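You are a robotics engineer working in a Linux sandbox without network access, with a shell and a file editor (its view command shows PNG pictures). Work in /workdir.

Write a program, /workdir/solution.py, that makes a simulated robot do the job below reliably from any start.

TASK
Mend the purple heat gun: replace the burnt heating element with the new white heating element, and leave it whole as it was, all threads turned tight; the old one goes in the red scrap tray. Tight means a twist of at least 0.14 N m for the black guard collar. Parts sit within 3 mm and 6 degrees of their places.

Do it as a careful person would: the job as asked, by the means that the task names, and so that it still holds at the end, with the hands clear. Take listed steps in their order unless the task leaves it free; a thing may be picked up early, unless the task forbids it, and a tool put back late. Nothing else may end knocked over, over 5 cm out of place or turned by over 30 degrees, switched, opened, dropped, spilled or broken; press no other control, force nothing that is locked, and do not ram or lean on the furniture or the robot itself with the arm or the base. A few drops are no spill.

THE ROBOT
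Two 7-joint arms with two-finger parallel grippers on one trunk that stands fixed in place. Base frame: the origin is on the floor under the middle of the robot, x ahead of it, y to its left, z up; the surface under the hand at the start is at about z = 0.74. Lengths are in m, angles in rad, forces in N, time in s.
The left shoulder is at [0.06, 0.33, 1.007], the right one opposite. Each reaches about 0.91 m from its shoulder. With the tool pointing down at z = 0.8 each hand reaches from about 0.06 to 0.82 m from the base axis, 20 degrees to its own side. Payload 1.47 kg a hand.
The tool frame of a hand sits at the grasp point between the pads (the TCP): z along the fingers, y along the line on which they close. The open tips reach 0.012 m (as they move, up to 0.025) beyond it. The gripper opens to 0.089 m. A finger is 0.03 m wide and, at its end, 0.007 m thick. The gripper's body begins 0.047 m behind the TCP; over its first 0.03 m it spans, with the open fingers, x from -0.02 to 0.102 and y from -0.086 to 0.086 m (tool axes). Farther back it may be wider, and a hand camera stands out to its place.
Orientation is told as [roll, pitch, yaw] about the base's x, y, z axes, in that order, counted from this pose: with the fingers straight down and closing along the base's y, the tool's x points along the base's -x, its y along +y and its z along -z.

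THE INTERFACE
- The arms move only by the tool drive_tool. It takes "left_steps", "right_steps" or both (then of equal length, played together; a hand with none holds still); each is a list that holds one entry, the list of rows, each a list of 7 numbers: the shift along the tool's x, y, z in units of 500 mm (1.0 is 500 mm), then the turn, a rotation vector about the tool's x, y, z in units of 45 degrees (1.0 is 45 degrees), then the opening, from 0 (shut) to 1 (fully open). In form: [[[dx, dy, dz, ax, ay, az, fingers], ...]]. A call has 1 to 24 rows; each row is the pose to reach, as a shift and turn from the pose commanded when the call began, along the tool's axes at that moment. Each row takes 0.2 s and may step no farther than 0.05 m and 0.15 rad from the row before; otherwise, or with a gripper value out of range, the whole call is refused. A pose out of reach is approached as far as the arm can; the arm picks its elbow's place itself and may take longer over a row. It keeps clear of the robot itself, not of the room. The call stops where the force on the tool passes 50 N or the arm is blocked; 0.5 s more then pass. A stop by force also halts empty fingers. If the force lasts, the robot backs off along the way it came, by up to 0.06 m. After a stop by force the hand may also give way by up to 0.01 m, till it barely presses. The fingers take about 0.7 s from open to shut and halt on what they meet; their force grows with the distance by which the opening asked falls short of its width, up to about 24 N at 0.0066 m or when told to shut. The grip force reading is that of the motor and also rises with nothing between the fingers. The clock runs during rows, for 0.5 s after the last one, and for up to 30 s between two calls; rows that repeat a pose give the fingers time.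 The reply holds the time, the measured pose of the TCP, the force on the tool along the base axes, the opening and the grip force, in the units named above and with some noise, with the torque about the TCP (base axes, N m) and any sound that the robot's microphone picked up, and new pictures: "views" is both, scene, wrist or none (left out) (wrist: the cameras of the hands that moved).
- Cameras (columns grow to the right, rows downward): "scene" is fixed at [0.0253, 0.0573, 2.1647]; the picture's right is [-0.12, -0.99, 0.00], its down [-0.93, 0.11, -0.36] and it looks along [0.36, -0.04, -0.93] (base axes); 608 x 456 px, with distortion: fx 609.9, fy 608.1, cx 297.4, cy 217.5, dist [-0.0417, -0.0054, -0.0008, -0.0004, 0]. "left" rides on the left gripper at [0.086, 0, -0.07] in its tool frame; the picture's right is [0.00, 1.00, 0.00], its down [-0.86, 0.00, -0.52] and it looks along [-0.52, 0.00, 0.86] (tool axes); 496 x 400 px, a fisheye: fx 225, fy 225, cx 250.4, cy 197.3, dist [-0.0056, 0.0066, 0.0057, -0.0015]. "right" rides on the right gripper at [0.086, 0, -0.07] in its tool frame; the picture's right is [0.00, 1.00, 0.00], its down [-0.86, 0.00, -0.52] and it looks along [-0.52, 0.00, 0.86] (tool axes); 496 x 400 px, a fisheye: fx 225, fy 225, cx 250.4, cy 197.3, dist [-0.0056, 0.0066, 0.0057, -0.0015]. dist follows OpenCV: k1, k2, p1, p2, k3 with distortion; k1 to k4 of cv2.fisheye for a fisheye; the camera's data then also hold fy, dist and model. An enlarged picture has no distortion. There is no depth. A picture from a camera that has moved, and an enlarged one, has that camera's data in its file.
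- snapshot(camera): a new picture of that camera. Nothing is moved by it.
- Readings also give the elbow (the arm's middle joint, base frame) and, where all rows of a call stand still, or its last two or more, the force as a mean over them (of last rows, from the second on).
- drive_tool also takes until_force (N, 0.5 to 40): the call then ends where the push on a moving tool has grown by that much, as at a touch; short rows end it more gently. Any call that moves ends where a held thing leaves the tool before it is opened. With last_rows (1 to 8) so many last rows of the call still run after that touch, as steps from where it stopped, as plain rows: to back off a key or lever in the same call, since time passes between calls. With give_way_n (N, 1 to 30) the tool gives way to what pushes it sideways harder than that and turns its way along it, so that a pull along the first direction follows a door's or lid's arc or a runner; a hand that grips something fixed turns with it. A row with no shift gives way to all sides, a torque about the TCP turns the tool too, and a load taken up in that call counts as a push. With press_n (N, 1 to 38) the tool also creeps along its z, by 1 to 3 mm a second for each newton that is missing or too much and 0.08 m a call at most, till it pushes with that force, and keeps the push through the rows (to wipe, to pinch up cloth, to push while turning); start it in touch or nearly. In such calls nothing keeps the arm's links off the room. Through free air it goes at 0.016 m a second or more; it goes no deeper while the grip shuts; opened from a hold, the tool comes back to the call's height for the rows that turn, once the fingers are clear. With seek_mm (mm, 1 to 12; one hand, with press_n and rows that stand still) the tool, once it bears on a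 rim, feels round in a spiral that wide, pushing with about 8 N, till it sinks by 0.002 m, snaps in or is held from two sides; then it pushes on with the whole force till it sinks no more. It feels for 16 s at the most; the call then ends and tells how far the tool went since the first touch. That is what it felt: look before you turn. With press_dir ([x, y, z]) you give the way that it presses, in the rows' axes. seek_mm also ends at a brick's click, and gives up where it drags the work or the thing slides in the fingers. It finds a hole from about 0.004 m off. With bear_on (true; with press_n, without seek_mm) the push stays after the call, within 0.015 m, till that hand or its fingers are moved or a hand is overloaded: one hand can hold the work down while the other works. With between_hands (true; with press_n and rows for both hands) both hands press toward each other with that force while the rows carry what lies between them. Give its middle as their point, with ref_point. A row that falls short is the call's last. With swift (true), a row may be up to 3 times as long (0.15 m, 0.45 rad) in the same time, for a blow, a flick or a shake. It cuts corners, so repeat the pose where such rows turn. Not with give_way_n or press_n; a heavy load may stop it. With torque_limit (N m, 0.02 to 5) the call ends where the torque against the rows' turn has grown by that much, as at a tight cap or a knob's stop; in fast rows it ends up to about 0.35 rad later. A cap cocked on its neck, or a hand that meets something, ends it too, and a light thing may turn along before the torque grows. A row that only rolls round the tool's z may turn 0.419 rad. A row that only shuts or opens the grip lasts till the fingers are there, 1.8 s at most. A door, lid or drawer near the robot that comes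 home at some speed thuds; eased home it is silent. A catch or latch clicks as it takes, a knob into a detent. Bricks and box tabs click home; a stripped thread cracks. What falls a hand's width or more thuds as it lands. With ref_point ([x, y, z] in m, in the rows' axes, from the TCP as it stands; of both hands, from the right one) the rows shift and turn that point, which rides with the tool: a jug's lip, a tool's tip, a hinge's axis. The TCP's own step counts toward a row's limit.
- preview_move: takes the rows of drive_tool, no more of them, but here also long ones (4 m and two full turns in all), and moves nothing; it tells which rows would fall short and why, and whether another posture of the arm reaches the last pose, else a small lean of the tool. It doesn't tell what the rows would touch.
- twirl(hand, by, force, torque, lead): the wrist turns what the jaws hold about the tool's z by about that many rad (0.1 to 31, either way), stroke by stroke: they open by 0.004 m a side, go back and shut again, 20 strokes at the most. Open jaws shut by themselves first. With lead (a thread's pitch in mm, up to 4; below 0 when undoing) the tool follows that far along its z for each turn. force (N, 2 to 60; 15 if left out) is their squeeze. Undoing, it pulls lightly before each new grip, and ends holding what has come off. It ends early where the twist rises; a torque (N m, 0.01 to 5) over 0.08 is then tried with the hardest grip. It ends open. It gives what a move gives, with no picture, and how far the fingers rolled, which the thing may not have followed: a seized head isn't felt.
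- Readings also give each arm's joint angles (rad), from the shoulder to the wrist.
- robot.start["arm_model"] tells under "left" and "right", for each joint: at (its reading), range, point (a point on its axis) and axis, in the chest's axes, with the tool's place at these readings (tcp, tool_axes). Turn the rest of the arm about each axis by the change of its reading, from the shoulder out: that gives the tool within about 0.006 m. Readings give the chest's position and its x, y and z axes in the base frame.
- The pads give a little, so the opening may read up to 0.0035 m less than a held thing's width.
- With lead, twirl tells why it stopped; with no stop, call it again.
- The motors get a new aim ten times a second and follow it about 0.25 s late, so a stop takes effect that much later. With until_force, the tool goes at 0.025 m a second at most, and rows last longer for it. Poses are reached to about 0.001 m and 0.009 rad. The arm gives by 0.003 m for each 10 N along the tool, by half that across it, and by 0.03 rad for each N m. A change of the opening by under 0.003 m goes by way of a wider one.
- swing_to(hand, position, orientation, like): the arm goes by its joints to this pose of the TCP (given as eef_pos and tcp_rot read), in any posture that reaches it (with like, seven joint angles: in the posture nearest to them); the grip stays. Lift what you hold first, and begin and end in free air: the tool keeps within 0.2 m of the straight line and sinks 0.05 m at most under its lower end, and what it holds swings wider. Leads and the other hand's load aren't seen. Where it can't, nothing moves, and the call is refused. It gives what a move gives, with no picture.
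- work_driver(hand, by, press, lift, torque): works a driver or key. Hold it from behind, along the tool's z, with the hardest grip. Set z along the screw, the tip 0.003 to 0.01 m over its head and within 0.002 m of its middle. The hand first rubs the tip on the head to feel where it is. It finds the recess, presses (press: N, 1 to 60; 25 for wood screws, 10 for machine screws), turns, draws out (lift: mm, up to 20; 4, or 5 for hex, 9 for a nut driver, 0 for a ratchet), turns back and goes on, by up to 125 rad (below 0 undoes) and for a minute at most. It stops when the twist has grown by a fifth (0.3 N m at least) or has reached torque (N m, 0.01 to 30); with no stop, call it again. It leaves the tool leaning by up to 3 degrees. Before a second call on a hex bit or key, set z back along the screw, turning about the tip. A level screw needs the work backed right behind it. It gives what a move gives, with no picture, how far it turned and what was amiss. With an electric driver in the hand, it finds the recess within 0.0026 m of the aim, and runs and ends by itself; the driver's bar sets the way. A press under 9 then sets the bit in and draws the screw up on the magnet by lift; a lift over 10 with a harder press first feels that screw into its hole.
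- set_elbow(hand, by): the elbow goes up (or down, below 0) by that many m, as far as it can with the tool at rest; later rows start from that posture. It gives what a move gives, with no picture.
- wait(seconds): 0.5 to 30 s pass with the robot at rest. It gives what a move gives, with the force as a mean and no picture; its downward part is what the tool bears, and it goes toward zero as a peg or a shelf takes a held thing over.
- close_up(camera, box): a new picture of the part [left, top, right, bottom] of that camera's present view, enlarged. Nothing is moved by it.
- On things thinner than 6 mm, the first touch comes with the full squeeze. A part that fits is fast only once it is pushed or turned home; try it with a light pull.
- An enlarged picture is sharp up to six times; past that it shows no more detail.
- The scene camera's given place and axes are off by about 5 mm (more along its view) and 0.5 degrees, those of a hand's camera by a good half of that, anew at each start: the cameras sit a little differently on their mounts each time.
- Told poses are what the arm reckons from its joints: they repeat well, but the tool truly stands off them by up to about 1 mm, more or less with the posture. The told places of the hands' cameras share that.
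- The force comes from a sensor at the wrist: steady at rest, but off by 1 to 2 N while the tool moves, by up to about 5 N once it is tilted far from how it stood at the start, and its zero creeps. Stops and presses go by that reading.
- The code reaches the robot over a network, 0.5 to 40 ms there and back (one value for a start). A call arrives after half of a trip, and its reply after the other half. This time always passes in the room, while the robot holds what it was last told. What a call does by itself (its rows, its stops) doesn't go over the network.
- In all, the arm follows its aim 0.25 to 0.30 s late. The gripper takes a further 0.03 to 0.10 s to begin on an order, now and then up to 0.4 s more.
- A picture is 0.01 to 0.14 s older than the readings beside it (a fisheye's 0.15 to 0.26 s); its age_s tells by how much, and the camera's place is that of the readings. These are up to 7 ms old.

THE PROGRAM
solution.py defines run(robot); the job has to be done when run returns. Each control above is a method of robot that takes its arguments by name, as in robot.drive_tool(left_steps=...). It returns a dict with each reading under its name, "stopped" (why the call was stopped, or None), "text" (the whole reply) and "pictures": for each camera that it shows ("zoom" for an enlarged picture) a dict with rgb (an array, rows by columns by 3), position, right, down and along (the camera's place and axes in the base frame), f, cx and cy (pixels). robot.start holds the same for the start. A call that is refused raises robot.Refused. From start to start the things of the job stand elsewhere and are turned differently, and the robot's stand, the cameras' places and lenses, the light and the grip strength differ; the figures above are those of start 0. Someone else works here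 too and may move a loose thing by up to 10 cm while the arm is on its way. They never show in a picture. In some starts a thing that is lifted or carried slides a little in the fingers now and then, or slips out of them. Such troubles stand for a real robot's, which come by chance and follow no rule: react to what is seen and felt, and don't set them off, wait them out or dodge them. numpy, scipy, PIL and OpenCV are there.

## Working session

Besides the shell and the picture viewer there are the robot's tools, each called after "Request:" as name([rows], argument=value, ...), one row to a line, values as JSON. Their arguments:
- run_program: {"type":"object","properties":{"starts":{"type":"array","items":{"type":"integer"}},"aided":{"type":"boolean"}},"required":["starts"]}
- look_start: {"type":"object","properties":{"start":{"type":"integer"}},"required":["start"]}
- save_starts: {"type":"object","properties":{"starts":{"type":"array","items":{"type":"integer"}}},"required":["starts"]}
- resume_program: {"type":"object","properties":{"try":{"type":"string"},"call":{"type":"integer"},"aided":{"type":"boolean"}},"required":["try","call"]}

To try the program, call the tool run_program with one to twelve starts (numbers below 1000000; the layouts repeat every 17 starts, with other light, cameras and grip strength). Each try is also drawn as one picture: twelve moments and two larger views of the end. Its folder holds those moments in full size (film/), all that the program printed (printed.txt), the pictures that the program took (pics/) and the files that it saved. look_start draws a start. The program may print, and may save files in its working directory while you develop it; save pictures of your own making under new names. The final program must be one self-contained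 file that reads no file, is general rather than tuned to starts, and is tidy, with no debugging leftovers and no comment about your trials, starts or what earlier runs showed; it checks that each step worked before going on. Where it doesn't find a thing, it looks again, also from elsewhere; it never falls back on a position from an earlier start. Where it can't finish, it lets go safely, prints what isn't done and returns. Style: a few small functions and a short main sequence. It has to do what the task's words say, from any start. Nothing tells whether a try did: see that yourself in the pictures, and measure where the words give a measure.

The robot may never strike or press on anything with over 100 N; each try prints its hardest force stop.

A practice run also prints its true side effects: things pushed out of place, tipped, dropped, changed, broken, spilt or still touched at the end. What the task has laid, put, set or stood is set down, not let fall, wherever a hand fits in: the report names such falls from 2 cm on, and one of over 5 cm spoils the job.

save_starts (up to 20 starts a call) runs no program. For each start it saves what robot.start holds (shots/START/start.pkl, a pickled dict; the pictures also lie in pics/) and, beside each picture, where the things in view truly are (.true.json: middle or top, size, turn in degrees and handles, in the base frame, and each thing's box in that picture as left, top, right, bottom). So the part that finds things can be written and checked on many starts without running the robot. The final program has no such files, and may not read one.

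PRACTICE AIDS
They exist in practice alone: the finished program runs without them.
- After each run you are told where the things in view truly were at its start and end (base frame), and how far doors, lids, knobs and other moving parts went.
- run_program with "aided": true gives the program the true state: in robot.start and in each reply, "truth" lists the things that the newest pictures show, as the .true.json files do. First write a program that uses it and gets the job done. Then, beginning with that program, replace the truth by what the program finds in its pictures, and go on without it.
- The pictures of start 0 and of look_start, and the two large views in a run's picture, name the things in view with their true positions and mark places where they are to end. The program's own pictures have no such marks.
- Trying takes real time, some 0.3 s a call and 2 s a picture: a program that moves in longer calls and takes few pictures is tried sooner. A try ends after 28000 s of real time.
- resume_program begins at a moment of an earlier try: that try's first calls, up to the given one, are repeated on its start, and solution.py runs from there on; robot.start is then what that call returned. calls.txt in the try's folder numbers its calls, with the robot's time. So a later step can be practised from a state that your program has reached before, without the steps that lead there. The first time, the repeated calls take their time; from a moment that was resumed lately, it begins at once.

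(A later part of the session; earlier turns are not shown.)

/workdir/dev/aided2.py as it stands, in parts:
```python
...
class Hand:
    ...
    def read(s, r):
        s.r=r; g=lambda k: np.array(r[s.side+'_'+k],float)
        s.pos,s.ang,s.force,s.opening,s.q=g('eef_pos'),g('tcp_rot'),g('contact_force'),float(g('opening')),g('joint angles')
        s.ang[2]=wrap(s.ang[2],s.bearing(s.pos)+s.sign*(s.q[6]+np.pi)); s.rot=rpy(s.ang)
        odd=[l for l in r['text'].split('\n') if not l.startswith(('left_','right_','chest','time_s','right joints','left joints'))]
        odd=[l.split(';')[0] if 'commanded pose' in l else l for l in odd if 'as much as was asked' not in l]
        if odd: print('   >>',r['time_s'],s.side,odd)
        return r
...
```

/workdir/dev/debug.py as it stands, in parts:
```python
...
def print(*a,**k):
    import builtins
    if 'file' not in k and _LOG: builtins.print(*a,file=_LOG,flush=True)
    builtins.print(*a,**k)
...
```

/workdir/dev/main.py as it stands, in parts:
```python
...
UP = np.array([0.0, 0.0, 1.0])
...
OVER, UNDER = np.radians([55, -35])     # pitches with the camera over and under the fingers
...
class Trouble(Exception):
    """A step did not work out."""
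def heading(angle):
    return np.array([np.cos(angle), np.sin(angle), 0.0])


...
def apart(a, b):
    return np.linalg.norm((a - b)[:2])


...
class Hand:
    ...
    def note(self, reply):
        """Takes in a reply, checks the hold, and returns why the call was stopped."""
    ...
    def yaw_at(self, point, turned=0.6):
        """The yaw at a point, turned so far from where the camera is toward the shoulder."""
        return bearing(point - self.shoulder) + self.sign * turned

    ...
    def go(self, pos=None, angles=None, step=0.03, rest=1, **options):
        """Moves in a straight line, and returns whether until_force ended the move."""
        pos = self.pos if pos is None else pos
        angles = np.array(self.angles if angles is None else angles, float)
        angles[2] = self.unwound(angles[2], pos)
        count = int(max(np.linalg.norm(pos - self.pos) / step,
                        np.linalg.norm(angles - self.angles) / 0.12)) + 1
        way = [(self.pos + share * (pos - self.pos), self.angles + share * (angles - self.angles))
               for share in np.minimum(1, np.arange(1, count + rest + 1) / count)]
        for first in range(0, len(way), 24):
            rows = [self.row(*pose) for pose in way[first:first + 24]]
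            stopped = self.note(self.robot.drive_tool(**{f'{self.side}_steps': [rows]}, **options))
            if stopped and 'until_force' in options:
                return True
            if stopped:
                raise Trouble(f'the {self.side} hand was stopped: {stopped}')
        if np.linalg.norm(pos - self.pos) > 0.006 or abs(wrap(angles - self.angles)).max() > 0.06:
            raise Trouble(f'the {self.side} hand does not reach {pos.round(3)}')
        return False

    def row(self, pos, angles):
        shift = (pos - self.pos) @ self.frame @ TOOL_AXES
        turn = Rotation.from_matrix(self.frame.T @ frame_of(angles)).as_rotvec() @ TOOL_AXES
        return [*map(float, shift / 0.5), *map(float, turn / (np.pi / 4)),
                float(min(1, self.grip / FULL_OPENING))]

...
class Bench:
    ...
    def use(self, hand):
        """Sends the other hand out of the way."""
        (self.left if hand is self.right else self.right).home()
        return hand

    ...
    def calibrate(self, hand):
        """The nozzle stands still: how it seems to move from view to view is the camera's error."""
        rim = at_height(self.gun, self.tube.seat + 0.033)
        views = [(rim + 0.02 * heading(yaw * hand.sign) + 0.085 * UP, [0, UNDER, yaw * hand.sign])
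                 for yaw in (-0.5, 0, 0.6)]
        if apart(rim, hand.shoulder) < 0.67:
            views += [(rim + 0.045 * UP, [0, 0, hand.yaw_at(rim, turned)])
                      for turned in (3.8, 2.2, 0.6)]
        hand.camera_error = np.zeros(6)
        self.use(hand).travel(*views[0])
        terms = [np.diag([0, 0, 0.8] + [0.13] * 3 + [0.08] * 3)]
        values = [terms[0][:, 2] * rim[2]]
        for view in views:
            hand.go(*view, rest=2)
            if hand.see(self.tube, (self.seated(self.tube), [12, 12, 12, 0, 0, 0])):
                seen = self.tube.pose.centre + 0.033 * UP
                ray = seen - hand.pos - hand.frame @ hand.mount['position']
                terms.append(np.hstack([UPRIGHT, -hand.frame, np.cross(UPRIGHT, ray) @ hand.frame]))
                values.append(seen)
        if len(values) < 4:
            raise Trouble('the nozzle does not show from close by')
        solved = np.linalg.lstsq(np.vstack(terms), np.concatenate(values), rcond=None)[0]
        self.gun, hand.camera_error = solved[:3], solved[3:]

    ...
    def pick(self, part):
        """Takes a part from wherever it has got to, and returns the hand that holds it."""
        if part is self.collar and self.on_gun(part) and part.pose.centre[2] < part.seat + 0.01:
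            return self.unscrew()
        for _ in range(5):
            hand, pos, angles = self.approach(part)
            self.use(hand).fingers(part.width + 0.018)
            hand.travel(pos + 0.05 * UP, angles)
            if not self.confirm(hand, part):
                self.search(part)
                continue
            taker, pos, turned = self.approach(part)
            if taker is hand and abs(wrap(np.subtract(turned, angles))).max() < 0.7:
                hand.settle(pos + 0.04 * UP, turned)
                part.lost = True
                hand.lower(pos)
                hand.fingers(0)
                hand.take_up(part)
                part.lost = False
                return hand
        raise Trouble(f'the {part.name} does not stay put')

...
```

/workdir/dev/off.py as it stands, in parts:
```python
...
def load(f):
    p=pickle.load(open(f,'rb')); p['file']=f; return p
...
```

```bash
cd /workdir && cat dev/debug.py; cat dev/res.sh; cat dev/mk.sh; ls runs | tail; tail -30 runs/016_start20/log.txt; tail -15 runs/016_start20/calls.txt
```

```text
# ======== debug
import pickle as _pk, time as _time, traceback as _tb, sys as _sys
np.set_printoptions(suppress=True, precision=3, linewidth=170)
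_N=[0]; _LAST={}; _CALLS=[0]; _RESUME=None; _LOG=open('log.txt','w') if _sys.argv[0]!='-c' else None
def _log(*a): print(*a,file=_LOG,flush=True)
def print(*a,**k):
    import builtins
    if 'file' not in k and _LOG: builtins.print(*a,file=_LOG,flush=True)
    builtins.print(*a,**k)
_KEY={'collar':'black guard','tube':'steel','burnt element':'burnt','white element':'white'}
def _who():
    return '<'.join(f.name for f in _tb.extract_stack()[::-1][2:] if f.filename==__file__ and not f.name.startswith(('_','<')) and f.name not in ('run','go','note','attempt','see'))[:52]
_note=Hand.note
def _n(s,r):
    s.reply=r
    odd=[l.split('; the commanded')[0][:150] for l in r['text'].split('\n') if not l.startswith(('left_','right_','chest','time_s','right joints','left joints','taken')) and 'as much as was asked' not in l and 'pictures' not in l]
    if odd: _log('   >>',r['time_s'],s.side,odd,_who())
    return _note(s,r)
Hand.note=_n
class _R:
    def __init__(s,r): s._r=r
    def __getattr__(s,k):
        a=getattr(s._r,k)
        if k in ('start','Refused'): return a
        def f(**kw):
            _CALLS[0]+=1; r=a(**kw)
            if k in ('snapshot','close_up'): _LAST['truth']=r.get('truth'); _LAST['hand']=_LAST.get(kw['camera'])
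            return r
        return f
_run=run
def run(robot): _run(_R(robot))
_plan=plan
def plan(b):
    steps=_plan(b); first=0; _LAST['bench']=b
    parts=[*b.parts,b.socket]
    if _RESUME:
        first,st=_pk.loads(bytes.fromhex(_RESUME)); _CALLS[0]+=st['calls']
        for k,v in st['bench'].items(): setattr(b,k,None if v is None else np.array(v))
        for p,v in zip(parts,st['poses']): p.pose=v and Pose(np.array(v[0]),np.array(v[1]))
        for h,v in zip(b.hands,st['cal']): h.camera_error=np.array(v)
        b.fitter=getattr(b,st['fitter'])
    def wrapped(i,name,f):
        def _g():
            if i not in _LAST and i:
                _LAST[i]=1
                st=dict(calls=_CALLS[0],fitter=b.fitter.side,bench={k:getattr(b,k).tolist() for k in ('gun','tray','handle')},poses=[p.pose and (p.pose[0].tolist(),p.pose[1].tolist()) for p in parts],cal=[h.camera_error.tolist() for h in b.hands])
                _pk.dump(st,open('state%d.pk'%i,'wb'))
            _LAST['step']=i
            _log('== step',i,name,'call',_CALLS[0],'t',max(h.reply['time_s'] for h in b.hands)); return f()
        return _g
    return [(n,wrapped(i,n,f)) for i,(n,f) in enumerate(steps) if i>=first]
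_hi=Hand.__init__
def _h(s,robot,side): _LAST[side]=s; _hi(s,robot,side)
Hand.__init__=_h
_best=best_fits
def best_fits(picture,part,guesses,**kw):
    t=_time.process_time(); out=_best(picture,part,guesses,**kw); h=_LAST['hand']; _N[0]+=1; score,pose=out[0]; guess=guesses[0][0]
    T=[x for x in _LAST.get('truth') or [] if x['name'].startswith(_KEY.get(part.name,'?')) and 'centre' in x]
    err='err %s tilt %s yaw %s'%(((pose.centre-T[0]['centre'])*1000).round(1),T[0]['tilt'],T[0]['yaw']) if T else ''
    d=Rotation.from_matrix(guess.frame.T@pose.frame).as_euler('XYZ',degrees=True).round(1)
    _log('%03d t%.0f %s %s %.2f %s d%s %s %s | %.0fs %s'%(_N[0],h.reply['time_s'],h.side[0],part.name[:6],score,pose.centre.round(4).tolist(),((pose.centre-guess.centre)*1000).round(1),d,err,_time.process_time()-t,_who()))
    _pk.dump(dict(picture,tag=part.name,side=h.side,pos=h.pos,truth=_LAST.get('truth') or [],guesses=[(tuple(g),s) for g,s in guesses],kw=kw,out=[(s,tuple(p)) for s,p in out],edges=part.edges,who=_who()),open('%03d_%s.pkl'%(_N[0],part.name.split()[0]),'wb'))
    return out
_patch=patch
def patch(picture,coloured,z):
    a,m=_patch(picture,coloured,z); _log('   patch',coloured.__name__,round(a,4),m); return a,m
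_touch=Hand.touch
def _t(s,depth,force=2.5):
    o=_touch(s,depth,force); _log('   touch',o,s.side[0],s.pos.round(4).tolist(),'open',s.opening,_who()); return o
Hand.touch=_t
_travel=Hand.travel
def _s(s,pos,angles):
    t=s.reply['time_s']; j=s.joints.copy()
    try: _travel(s,pos,angles)
    finally: _log('   travel',s.side[0],pos.round(3),np.round(angles,2),'%.0fs'%(s.reply['time_s']-t),s.joints.round(1),_who())
Hand.travel=_s
_pf=Hand.pose_for
def _p(s,goal):
    p,a=_pf(s,goal); _log('   aim',p.round(4).tolist(),a.round(3)); return p,a
Hand.pose_for=_p
_init=Trouble.__init__
def _i(s,*a): _init(s,*a); print('TROUBLE',a,_who(),'call',_CALLS[0])
Trouble.__init__=_i
_cal=Bench.calibrate
def _c(s,h): _cal(s,h); _log('   cal',h.side,s.gun.round(4),(h.camera_error[:3]*1000).round(1),np.degrees(h.camera_error[3:]).round(2))
Bench.calibrate=_c
#!/bin/bash
# res.sh RUN STEP [extra]
cd /workdir
python - <<P > /tmp/res.py
import pickle,sys
st=pickle.load(open('runs/$1/state$2.pk','rb')); print('_RESUME=%r'%pickle.dumps(($2,st),protocol=2).hex()); print('resume',"$1",'call',st['calls'],file=sys.stderr)
P
dev/mk.sh /tmp/res.py $3
#!/bin/bash
cd /workdir; cat dev/main.py dev/debug.py $@ > solution.py; python -c "import solution"
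009_start7
010_start7
011_start7
012_start7
013_start7
014_start7
015_start3
015_start7
016_start20
016_start28
   cal right [0.645 0.07  0.932] [ 2.6 -0.   0.2] [-0.02 -0.04  0.01]
   travel l [0.663 0.061 1.017] [ 0.   -0.61 -0.5 ] 22s [ 2.6 -0.5 -2.   1.8 -0.7  0.6 -2.8] calibrate<survey
026 t174 l tube 1.53 [0.6444, 0.0696, 0.9018] d[-0.5 -0.6  2.8] [-0.  0.  0.] err [-0.6 -0.4  2.8] tilt 0 yaw -90.0 | 0s calibrate<survey
027 t176 l tube 1.47 [0.6449, 0.0697, 0.9018] d[-0.1 -0.6  2.8] [-0.  0.  0.] err [-0.1 -0.3  2.8] tilt 0 yaw -90.0 | 0s calibrate<survey
028 t179 l tube 1.53 [0.6449, 0.0691, 0.9015] d[-0.1 -1.1  2.5] [-0.  0.  0.] err [-0.1 -0.9  2.5] tilt 0 yaw -90.0 | 0s calibrate<survey
   >> 180.7 left ['left hand out of reach, approached as far as the arm can: row 4 (row 4: joint 1 at its end (1 is at the shoulder); short by 0.003 m and 0.122 rad)'] calibrate<survey
Trouble: row 1 steps farther than a row can; nothing moved
== step 0 find the heat gun and the tray call 152 t 180.7
   patch is_red 0.0 None
   patch is_red 0.0204 [ 0.64  -0.222  0.76 ]
   patch is_purple 0.0017 [0.64  0.042 0.81 ]
   patch is_purple 0.0019 [ 0.82  -0.352  0.81 ]
   travel l [0.36 0.15 1.1 ] [0.  0.  0.3] 5s [ 0.6 -0.4 -0.   2.1 -0.   1.5 -2.3] find_colour<find_nozzle<survey
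   travel r [ 0.36 -0.15  1.1 ] [ 0.   0.  -0.3] 21s [ 0.2 -0.4  0.3  2.1  0.1  1.5 -2.4] find_colour<find_nozzle<survey
   patch is_purple 0.0076 [0.631 0.021 0.81 ]
   patch is_purple 0.0053 [0.651 0.063 0.81 ]
   travel l [0.541 0.051 1.1  ] [ 0.    0.   -0.13] 6s [ 0.6  0.3 -0.1  1.3  0.   1.6 -2.8] find_nozzle<survey
029 t192 l tube 1.34 [0.6498, 0.0692, 0.8965] d[18.8 47.8 -2.5] [-0.  0.  0.] err [ 4.8 -0.8 -2.5] tilt 0 yaw -90.0 | 1s find_nozzle<survey
   travel r [0.667 0.079 1.017] [ 0.   -0.61  0.5 ] 12s [ 0.9  0.3 -0.3  1.8  0.1  0.5 -3.1] calibrate<survey
030 t203 r tube 1.44 [0.6431, 0.0689, 0.8977] d[-6.8 -0.3 -1.3] [-0.  0.  0.] err [-1.9 -1.1 -1.3] tilt 0 yaw -90.0 | 0s calibrate<survey
031 t206 r tube 1.44 [0.6428, 0.07, 0.897] d[-7.   0.9 -2. ] [-0.  0.  0.] err [-2.2  0.  -2. ] tilt 0 yaw -90.0 | 0s calibrate<survey
032 t208 r tube 1.51 [0.6435, 0.0717, 0.8973] d[-6.3  2.6 -1.7] [-0.  0.  0.] err [-1.5  1.7 -1.7] tilt 0 yaw -90.0 | 0s calibrate<survey
   cal right [0.645 0.07  0.932] [ 3.  -0.2 -0.2] [-0.01 -0.05  0.  ]
   travel l [0.663 0.06  1.017] [ 0.   -0.61 -0.5 ] 22s [ 2.6 -0.5 -2.   1.8 -0.7  0.6 -2.8] calibrate<survey
033 t220 l tube 1.57 [0.6447, 0.0695, 0.9017] d[-0.8 -0.5  2.7] [-0.  0.  0.] err [-0.3 -0.5  2.7] tilt 0 yaw -90.0 | 0s calibrate<survey
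034 t223 l tube 1.47 [0.6452, 0.0695, 0.9019] d[-0.4 -0.4  2.9] [-0.  0.  0.] err [ 0.2 -0.5  2.9] tilt 0 yaw -90.0 | 0s calibrate<survey
035 t225 l tube 1.52 [0.6447, 0.0691, 0.9014] d[-0.8 -0.9  2.4] [-0.  0.  0.] err [-0.3 -0.9  2.4] tilt 0 yaw -90.0 | 0s calibrate<survey
   >> 227.2 left ['left hand out of reach, approached as far as the arm can: row 4 (row 4: joint 1 at its end (1 is at the shoulder); short by 0.002 m and 0.122 rad)'] calibrate<survey
Trouble: row 1 steps farther than a row can; nothing moved
Not done: find the heat gun and the tray; lay out the white element; unscrew the collar; take off the tube; put the burnt element in the tray; plug in the white element; put the tube back; screw the collar on tight
173 208.3 s close_up
174 210.7 s drive_tool
175 213.4 s swing_to
176 214.2 s drive_tool
177 217.1 s swing_to
178 219.3 s drive_tool
179 220.5 s drive_tool
180 220.5 s close_up
181 222.8 s drive_tool
182 222.8 s close_up
183 225.4 s drive_tool
184 225.4 s close_up
185 227.2 s drive_tool
186 228.9 s drive_tool
187 232.6 s swing_to
```

```bash
cd /workdir && head -24 runs/016_start20/log.txt; echo; head -24 runs/016_start28/log.txt; echo; grep -n "def travel" -A22 dev/main_v1.py; grep -n "def swing" -A18 dev/main_v1.py;  grep -n "def calibrate" -A30 dev/main_v1.py
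```

```text
== step 0 find the heat gun and the tray call 4 t 2.0
   patch is_red 0.0223 [ 0.638 -0.226  0.76 ]
   patch is_red 0.0199 [ 0.634 -0.228  0.76 ]
   patch is_purple 0.0048 [0.635 0.07  0.81 ]
   patch is_purple 0.0053 [0.638 0.01  0.81 ]
   travel l [0.541 0.044 1.1  ] [ 0.    0.   -0.14] 8s [ 0.5  0.3 -0.   1.3  0.   1.6 -2.7] find_nozzle<survey
001 t9 l tube 1.32 [0.6498, 0.0691, 0.8951] d[11.8 59.1 -3.9] [-0.  0.  0.] err [ 4.8 -0.9 -3.9] tilt 0 yaw -90.0 | 1s find_nozzle<survey
   travel r [0.667 0.079 1.017] [ 0.   -0.61  0.5 ] 13s [ 0.9  0.3 -0.3  1.8  0.1  0.5 -3.1] calibrate<survey
002 t20 r tube 1.47 [0.6435, 0.0691, 0.8971] d[-6.3 -0.1 -1.9] [-0.  0.  0.] err [-1.5 -0.9 -1.9] tilt 0 yaw -90.0 | 0s calibrate<survey
003 t23 r tube 1.50 [0.6429, 0.0703, 0.897] d[-6.9  1.2 -2. ] [-0.  0.  0.] err [-2.1  0.3 -2. ] tilt 0 yaw -90.0 | 0s calibrate<survey
004 t25 r tube 1.51 [0.6435, 0.0716, 0.8972] d[-6.3  2.5 -1.8] [-0.  0.  0.] err [-1.5  1.6 -1.8] tilt 0 yaw -90.0 | 0s calibrate<survey
   cal right [0.645 0.07  0.932] [2.9 0.1 0.1] [ 0.   -0.05 -0.  ]
   travel l [0.663 0.061 1.017] [ 0.   -0.61 -0.5 ] 23s [ 2.6 -0.5 -2.   1.8 -0.7  0.6 -2.8] calibrate<survey
005 t36 l tube 1.56 [0.6445, 0.0697, 0.9017] d[-1.  -0.7  2.7] [-0.  0.  0.] err [-0.5 -0.3  2.7] tilt 0 yaw -90.0 | 0s calibrate<survey
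006 t39 l tube 1.49 [0.6447, 0.069, 0.9014] d[-0.8 -1.3  2.4] [-0.  0.  0.] err [-0.3 -1.   2.4] tilt 0 yaw -90.0 | 0s calibrate<survey
007 t41 l tube 1.53 [0.6447, 0.0692, 0.9014] d[-0.8 -1.1  2.4] [-0.  0.  0.] err [-0.3 -0.8  2.4] tilt 0 yaw -90.0 | 0s calibrate<survey
   >> 43.1 left ['left hand out of reach, approached as far as the arm can: row 4 (row 4: joint 1 at its end (1 is at the shoulder); short by 0.002 m and 0.14 rad)'] calibrate<survey
Trouble: row 1 steps farther than a row can; nothing moved
== step 0 find the heat gun and the tray call 38 t 43.1
   patch is_red 0.0 None
   patch is_red 0.0207 [ 0.64  -0.222  0.76 ]
   patch is_purple 0.0018 [0.643 0.047 0.81 ]
   patch is_purple 0.0019 [ 0.823 -0.351  0.81 ]
   travel l [0.36 0.15 1.1 ] [0.  0.  0.3] 6s [ 0.6 -0.4 -0.   2.1 -0.   1.5 -2.3] find_colour<find_nozzle<survey

== step 0 find the heat gun and the tray call 4 t 2.0
   patch is_red 0.0186 [ 0.584 -0.372  0.76 ]
   patch is_red 0.0186 [ 0.59  -0.376  0.76 ]
   patch is_purple 0.0066 [ 0.58  -0.131  0.81 ]
   patch is_purple 0.0064 [ 0.592 -0.12   0.81 ]
   travel r [ 0.49  -0.101  1.1  ] [0.   0.   0.09] 6s [ 1.7  0.1 -1.3  1.6  0.1  1.5 -2.8] find_nozzle<survey
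001 t8 r tube 1.35 [0.6033, -0.0798, 0.895] d[22.9 51.4 -4. ] [-0.  0.  0.] err [ 8.3  0.2 -4. ] tilt 0 yaw -90.0 | 1s find_nozzle<survey
   travel l [ 0.621 -0.089  1.017] [ 0.   -0.61 -0.5 ] 12s [ 1.1  0.3 -0.5  1.8  0.1  0.5 -3. ] calibrate<survey
002 t19 l tube 1.38 [0.5968, -0.081, 0.899] d[-6.6 -1.1  0. ] [-0.  0.  0.] err [ 1.8 -1.   0. ] tilt 0 yaw -90.0 | 0s calibrate<survey
003 t22 l tube 1.23 [0.5961, -0.08, 0.8996] d[-7.2 -0.2  0.6] [-0.  0.  0.] err [ 1.1 -0.   0.6] tilt 0 yaw -90.0 | 0s calibrate<survey
004 t24 l tube 1.35 [0.5952, -0.0791, 0.8989] d[-8.2  0.8 -0.1] [-0.  0.  0.] err [ 0.2  0.9 -0.1] tilt 0 yaw -90.0 | 0s calibrate<survey
   cal left [ 0.594 -0.081  0.932] [-1.5 -1.3  0.9] [-0.02  0.03 -0.01]
   travel r [ 0.612 -0.072  1.017] [ 0.   -0.61  0.5 ] 22s [ 2.4 -0.2 -1.9  2.1 -0.4  0.4 -3. ] calibrate<survey
005 t35 r tube 1.44 [0.5996, -0.0769, 0.8994] d[5.2 4.4 0.4] [-0.  0.  0.] err [4.6 3.1 0.4] tilt 0 yaw -90.0 | 0s calibrate<survey
006 t38 r tube 1.41 [0.6007, -0.079, 0.8992] d[6.3 2.3 0.2] [-0.  0.  0.] err [5.7 1.  0.2] tilt 0 yaw -90.0 | 0s calibrate<survey
007 t40 r tube 1.49 [0.6006, -0.0819, 0.8991] d[ 6.1 -0.6  0.1] [-0.  0.  0.] err [ 5.6 -1.9  0.1] tilt 0 yaw -90.0 | 0s calibrate<survey
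   >> 42.3 right ['right hand out of reach, approached as far as the arm can: row 7 (row 7: joint 1 at its end (1 is at the shoulder); short by 0.001 m and 0.052 rad)'] calibrate<survey
Trouble: row 1 steps farther than a row can; nothing moved
== step 0 find the heat gun and the tray call 36 t 42.3
   patch is_red 0.0 None
   patch is_red 0.0183 [ 0.59  -0.382  0.76 ]
   patch is_purple 0.0007 [0.711 0.212 0.81 ]
   patch is_purple 0.0017 [ 0.787 -0.455  0.81 ]
   travel l [0.36 0.15 1.1 ] [0.  0.  0.3] 15s [ 0.2 -0.4  0.3  2.1  0.1  1.5 -2.4] find_colour<find_nozzle<survey

303:    def swing(self, pos, angles):
304-        """Goes up, swings over with the elbow high, and comes down to a pose."""
305-        self.rise()
306-        self.go(self.drawn_in(self.pos, 0.45, HIGH), step=0.045, rest=0)
307-        bearing = self.yaw_at(pos, 0)
308-        like = [-self.sign * bearing, 0, 0, 1.7, 0, 1.5,
309-                wrap(self.sign * (angles[2] - bearing) - np.pi, -0.35)]
310-        self.note(self.robot.swing_to(
311-            hand=self.side, position=self.drawn_in(pos, 0.45, HIGH).tolist(),
312-            orientation=[float(wrap(a)) for a in angles], like=[float(a) for a in like]))
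313-        self.check_hold()
314-        self.go(self.drawn_in(pos, 0.665, max(CLEAR, pos[2])), angles, step=0.045)
315-        if pos[2] < CLEAR:
316-            self.lower(pos, angles)
317-
318-    def lower(self, pos, angles=None):
319-        """Comes down to a pose through what should be free air."""
320-        if self.go(pos, angles, step=0.01, until_force=7):
321-            raise Trouble(f'something is in the way of the {self.side} hand')
454:    def calibrate(self, hand):
455-        """The nozzle stands still: what it seems to move from view to view is the camera's error."""
456-        rim = at_height(self.gun, self.tube.seat + 0.033)
457-        views = [(rim + 0.02 * heading(yaw) + 0.1 * UP, [0, -SLANT, yaw * hand.sign])
458-                 for yaw in (0, 0.6, -0.5)]
459-        if apart(rim, hand.shoulder) < 0.665:
460-            views += [(rim + 0.045 * UP, [0, 0, hand.yaw_at(rim, turned)])
461-                      for turned in (0.6, 2.2, 3.8)]
462-        hand.camera_error = np.zeros(6)
463-        hand.swing(*views[0])
464-        terms = [np.diag([0, 0, 0.8] + [0.13] * 3 + [0.08] * 3)]
465-        values = [terms[0][:, 2] * rim[2]]
466-        for view in views:
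467-            hand.go(*view, rest=2)
468-            if hand.see(self.tube, self.seated(self.tube), [12, 12, 12, 0, 0, 0]):
469-                seen = self.tube.pose.centre + 0.033 * UP
470-                ray = seen - hand.pos - hand.frame @ hand.mount['position']
471-                terms.append(np.hstack([UPRIGHT, -hand.frame, np.cross(UPRIGHT, ray) @ hand.frame]))
472-                values.append(seen)
473-        if len(values) < 4:
474-            raise Trouble('the nozzle does not show from close by')
475-        solved = np.linalg.lstsq(np.vstack(terms), np.concatenate(values), rcond=None)[0]
476-        self.gun, hand.camera_error = solved[:3], solved[3:]
477-
478-    def search(self, part):
479-        """Looks over the table for a loose part, beginning where it was last."""
480-        last = part.pose.centre if part.pose else self.gun + [-0.1, 0.08, 0]
481-        tiles = [np.array([self.gun[0] + x, y, 0]) for x in (-0.14, 0.08)
482-                 for y in (-0.36, -0.12, 0.12, 0.36)]
483-        tiles.sort(key=lambda tile: apart(tile, last) + 0.2 * (tile[1] * last[1] < 0))
484-        for turned in (0.6, 2.6):
```

```bash
cd /workdir && cat dev/kin.py; grep -n "travel\|>>" runs/015_start7/log.txt | head -70
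```

```text
import numpy as np, pickle
from scipy.spatial.transform import Rotation as Rot
from scipy.optimize import least_squares
DOWN=np.diag([-1.,1,-1])
def rpy(r=0,p=0,y=0): return Rot.from_euler('xyz',[r,p,y]).as_matrix()@DOWN
S=pickle.load(open('shots/0/start.pkl','rb'))
def fk(side,q):
    m=S['arm_model'][side]; R=np.eye(3); t=np.array([0,0,1.007]); pts=[]
    for a,p,d in zip(m['axis'],m['point'],np.array(q)-m['at']):
        p=np.array(p); pts.append(R@p+t); Q=Rot.from_rotvec(np.array(a)*d).as_matrix()
        t=t+R@(p-Q@p); R=R@Q
    return R@m['tcp']+t, R@np.array(m['tool_axes']).T, pts
def ik(side,p,R,q0=None):
    m=S['arm_model'][side]; rg=np.array(m['range']); q0=np.array(m['at'] if q0 is None else q0)
    def f(q):
        P,Q,pts=fk(side,q); return np.r_[(P-p)*100,Rot.from_matrix(Q@R.T).as_rotvec()*30,0.02*(q-q0)]
    s=least_squares(f,np.clip(q0,rg[:,0]+.06,rg[:,1]-.06),bounds=(rg[:,0]+.05,rg[:,1]-.05),max_nfev=60)
    return s.x,np.linalg.norm(s.fun[:6])
if __name__=='__main__':
    for g in [(0.495,-0.08),(0.645,-0.03),(0.645,0.07),(0.595,0.12)]:
        for side in ('right','left'):
            out=[]
            for sgn in (1,-1):
                q=None
                for y in range(0,121,15):
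                    q,e=ik(side,np.array([*g,0.93]),rpy(0,-np.pi/4,np.radians(sgn*y)),q)
                    if e<0.02: out.append((sgn*y,round(fk(side,q)[2][3][2],2)))
            print(g,side,sorted(set((a,float(b)) for a,b in out)))grep: runs/015_start7/log.txt: No such file or directory
```

```bash
cd /workdir && python - <<'P'
import pickle,numpy as np
S=pickle.load(open('shots/0/start.pkl','rb'))
for s in ('left','right'): print(s,np.round(S['arm_model'][s]['range'],2).tolist())
P
python - <<'P'
import re
p='/workdir/dev/main.py'; s=open(p).read()
old=s[s.index("        count = int(max(np.linalg.norm(pos - self.pos) / step,"):s.index("        if np.linalg.norm(pos - self.pos) > 0.006 or abs(wrap")]
new='''        for _ in range(5):
            shift, turn = pos - self.pos, angles - self.angles
            count = int(max(np.linalg.norm(shift) / step, np.linalg.norm(turn) / 0.12)) + 1
            rows = [self.row(self.pos + share * shift, self.angles + share * turn)
                    for share in np.minimum(1, np.arange(1, count + rest + 1) / count)[:24]]
            stopped = self.note(self.robot.drive_tool(**{f'{self.side}_steps': [rows]}, **options))
            if stopped and 'until_force' in options:
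                return True
            if stopped:
                raise Trouble(f'the {self.side} hand was stopped: {stopped}')
            if count + rest <= 24:
                break
'''
s=s.replace(old,new)
old=s[s.index("        views = [(rim + 0.02 * heading(yaw * hand.sign)"):s.index("        hand.camera_error = np.zeros(6)\n        self.use(hand).travel")]
new='''        views = [(rim + 0.02 * heading(yaw) + 0.085 * UP, [0, UNDER, yaw])
                 for yaw in hand.yaw_at(rim, np.array([1.3, 0.8, 0.3]))]
        if apart(rim, hand.shoulder) < 0.67:
            views += [(rim + 0.045 * UP, [0, 0, yaw])
                      for yaw in hand.yaw_at(rim, np.array([0.6, 2.2, 3.8]))]
'''
s=s.replace(old,new)
open(p,'w').write(s)
P
dev/mk.sh
```

```text
left [[-3.05, 3.05], [-2.02, 2.06], [-3.05, 3.05], [-0.05, 3.16], [-3.05, 3.05], [-1.66, 3.11], [-3.05, 3.05]]
right [[-3.05, 3.05], [-2.02, 2.06], [-3.05, 3.05], [-0.05, 3.16], [-3.05, 3.05], [-1.66, 3.11], [-3.05, 3.05]]
```

```bash
cd /workdir && python - <<'P'
p='/workdir/dev/main.py'; s=open(p).read()
old=s[s.index("        views = [(rim + 0.02 * heading(yaw) + 0.085"):s.index("        hand.camera_error = np.zeros(6)\n        self.use(hand).travel")]
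new='''        views = [(rim + 0.045 * UP, [0, 0, yaw]) for yaw in hand.yaw_at(rim, np.array([3.8, 2.2, 0.6]))
                 if apart(rim, hand.shoulder) < 0.67]
        views += [(rim + 0.02 * heading(yaw) + 0.085 * UP, [0, UNDER, yaw])
                  for yaw in hand.yaw_at(rim, np.array([0.3, 0.8, 1.3]))]
'''
s=s.replace(old,new)
open(p,'w').write(s)
P
dev/mk.sh
```

```text
(no output)
```

Request:
run_program(starts=[20,28], aided=true)

```text
start 20: the program ran to its end; ended at 827 s after 523 calls; force stops 0; side effects: none; picture: runs/017_start20/film.png
truly, at the start (base frame, m): steel nozzle tube middle [0.645, 0.07, 0.899], turned -90.0 degrees; white heating element middle [0.53, 0.375, 0.753], turned 3.0 degrees; black guard collar middle [0.645, 0.07, 0.87], turned -90.0 degrees; burnt heating element middle [0.645, 0.07, 0.89], turned -90.0 degrees; red scrap tray top [0.635, -0.225, 0.744], turned -90.0 degrees; spares block middle [0.635, 0.28, 0.749], turned -90.0 degrees; purple heat gun middle [0.645, 0.013, 0.81], turned -90.0 degrees; red scrap tray middle [0.635, -0.225, 0.757], turned -90.0 degrees
truly, at the end (base frame, m): steel nozzle tube middle [0.646, 0.07, 0.899], turned -96.0 degrees; white heating element middle [0.646, 0.07, 0.89], turned 89.0 degrees; black guard collar middle [0.646, 0.07, 0.87], turned 88.0 degrees; burnt heating element middle [0.629, -0.231, 0.757], turned 180.0 degrees; red scrap tray top [0.635, -0.225, 0.744], turned -90.0 degrees
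solution.py:637: UserWarning: Gimbal lock detected. Setting third angle to zero since it is not possible to uniquely determine all angles.
  if self.spy(hand, part, tile):
solution.py:653: UserWarning: Gimbal lock detected. Setting third angle to zero since it is not possible to uniquely determine all angles.
  if hand.see(part, *guesses, table_colour=colour, starts=6):
Trouble: it found no way there; nothing moved
TROUBLE ('the white element does not go in',) insert<plug_in call 400
Trouble: the white element does not go in

start 28: the program ran to its end; ended at 605 s after 312 calls; force stops 0; side effects: none; picture: runs/017_start28/film.png
truly, at the start (base frame, m): steel nozzle tube middle [0.595, -0.08, 0.899], turned -90.0 degrees; white heating element middle [0.727, -0.121, 0.753], turned -52.0 degrees; black guard collar middle [0.595, -0.08, 0.87], turned -90.0 degrees; burnt heating element middle [0.595, -0.08, 0.89], turned -90.0 degrees; red scrap tray top [0.585, -0.375, 0.744], turned -90.0 degrees; purple heat gun middle [0.595, -0.137, 0.81], turned -90.0 degrees
truly, at the end (base frame, m): steel nozzle tube middle [0.596, -0.081, 0.899], turned -78.0 degrees; white heating element middle [0.596, -0.081, 0.89], turned 90.0 degrees; black guard collar middle [0.596, -0.081, 0.87], turned -96.0 degrees; burnt heating element middle [0.585, -0.354, 0.757], turned -180.0 degrees; red scrap tray top [0.585, -0.375, 0.744], turned -90.0 degrees; red scrap tray middle [0.585, -0.375, 0.757], turned -90.0 degrees
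solution.py:637: UserWarning: Gimbal lock detected. Setting third angle to zero since it is not possible to uniquely determine all angles.
  if self.spy(hand, part, tile):
solution.py:653: UserWarning: Gimbal lock detected. Setting third angle to zero since it is not possible to uniquely determine all angles.
  if hand.see(part, *guesses, table_colour=colour, starts=6):
```

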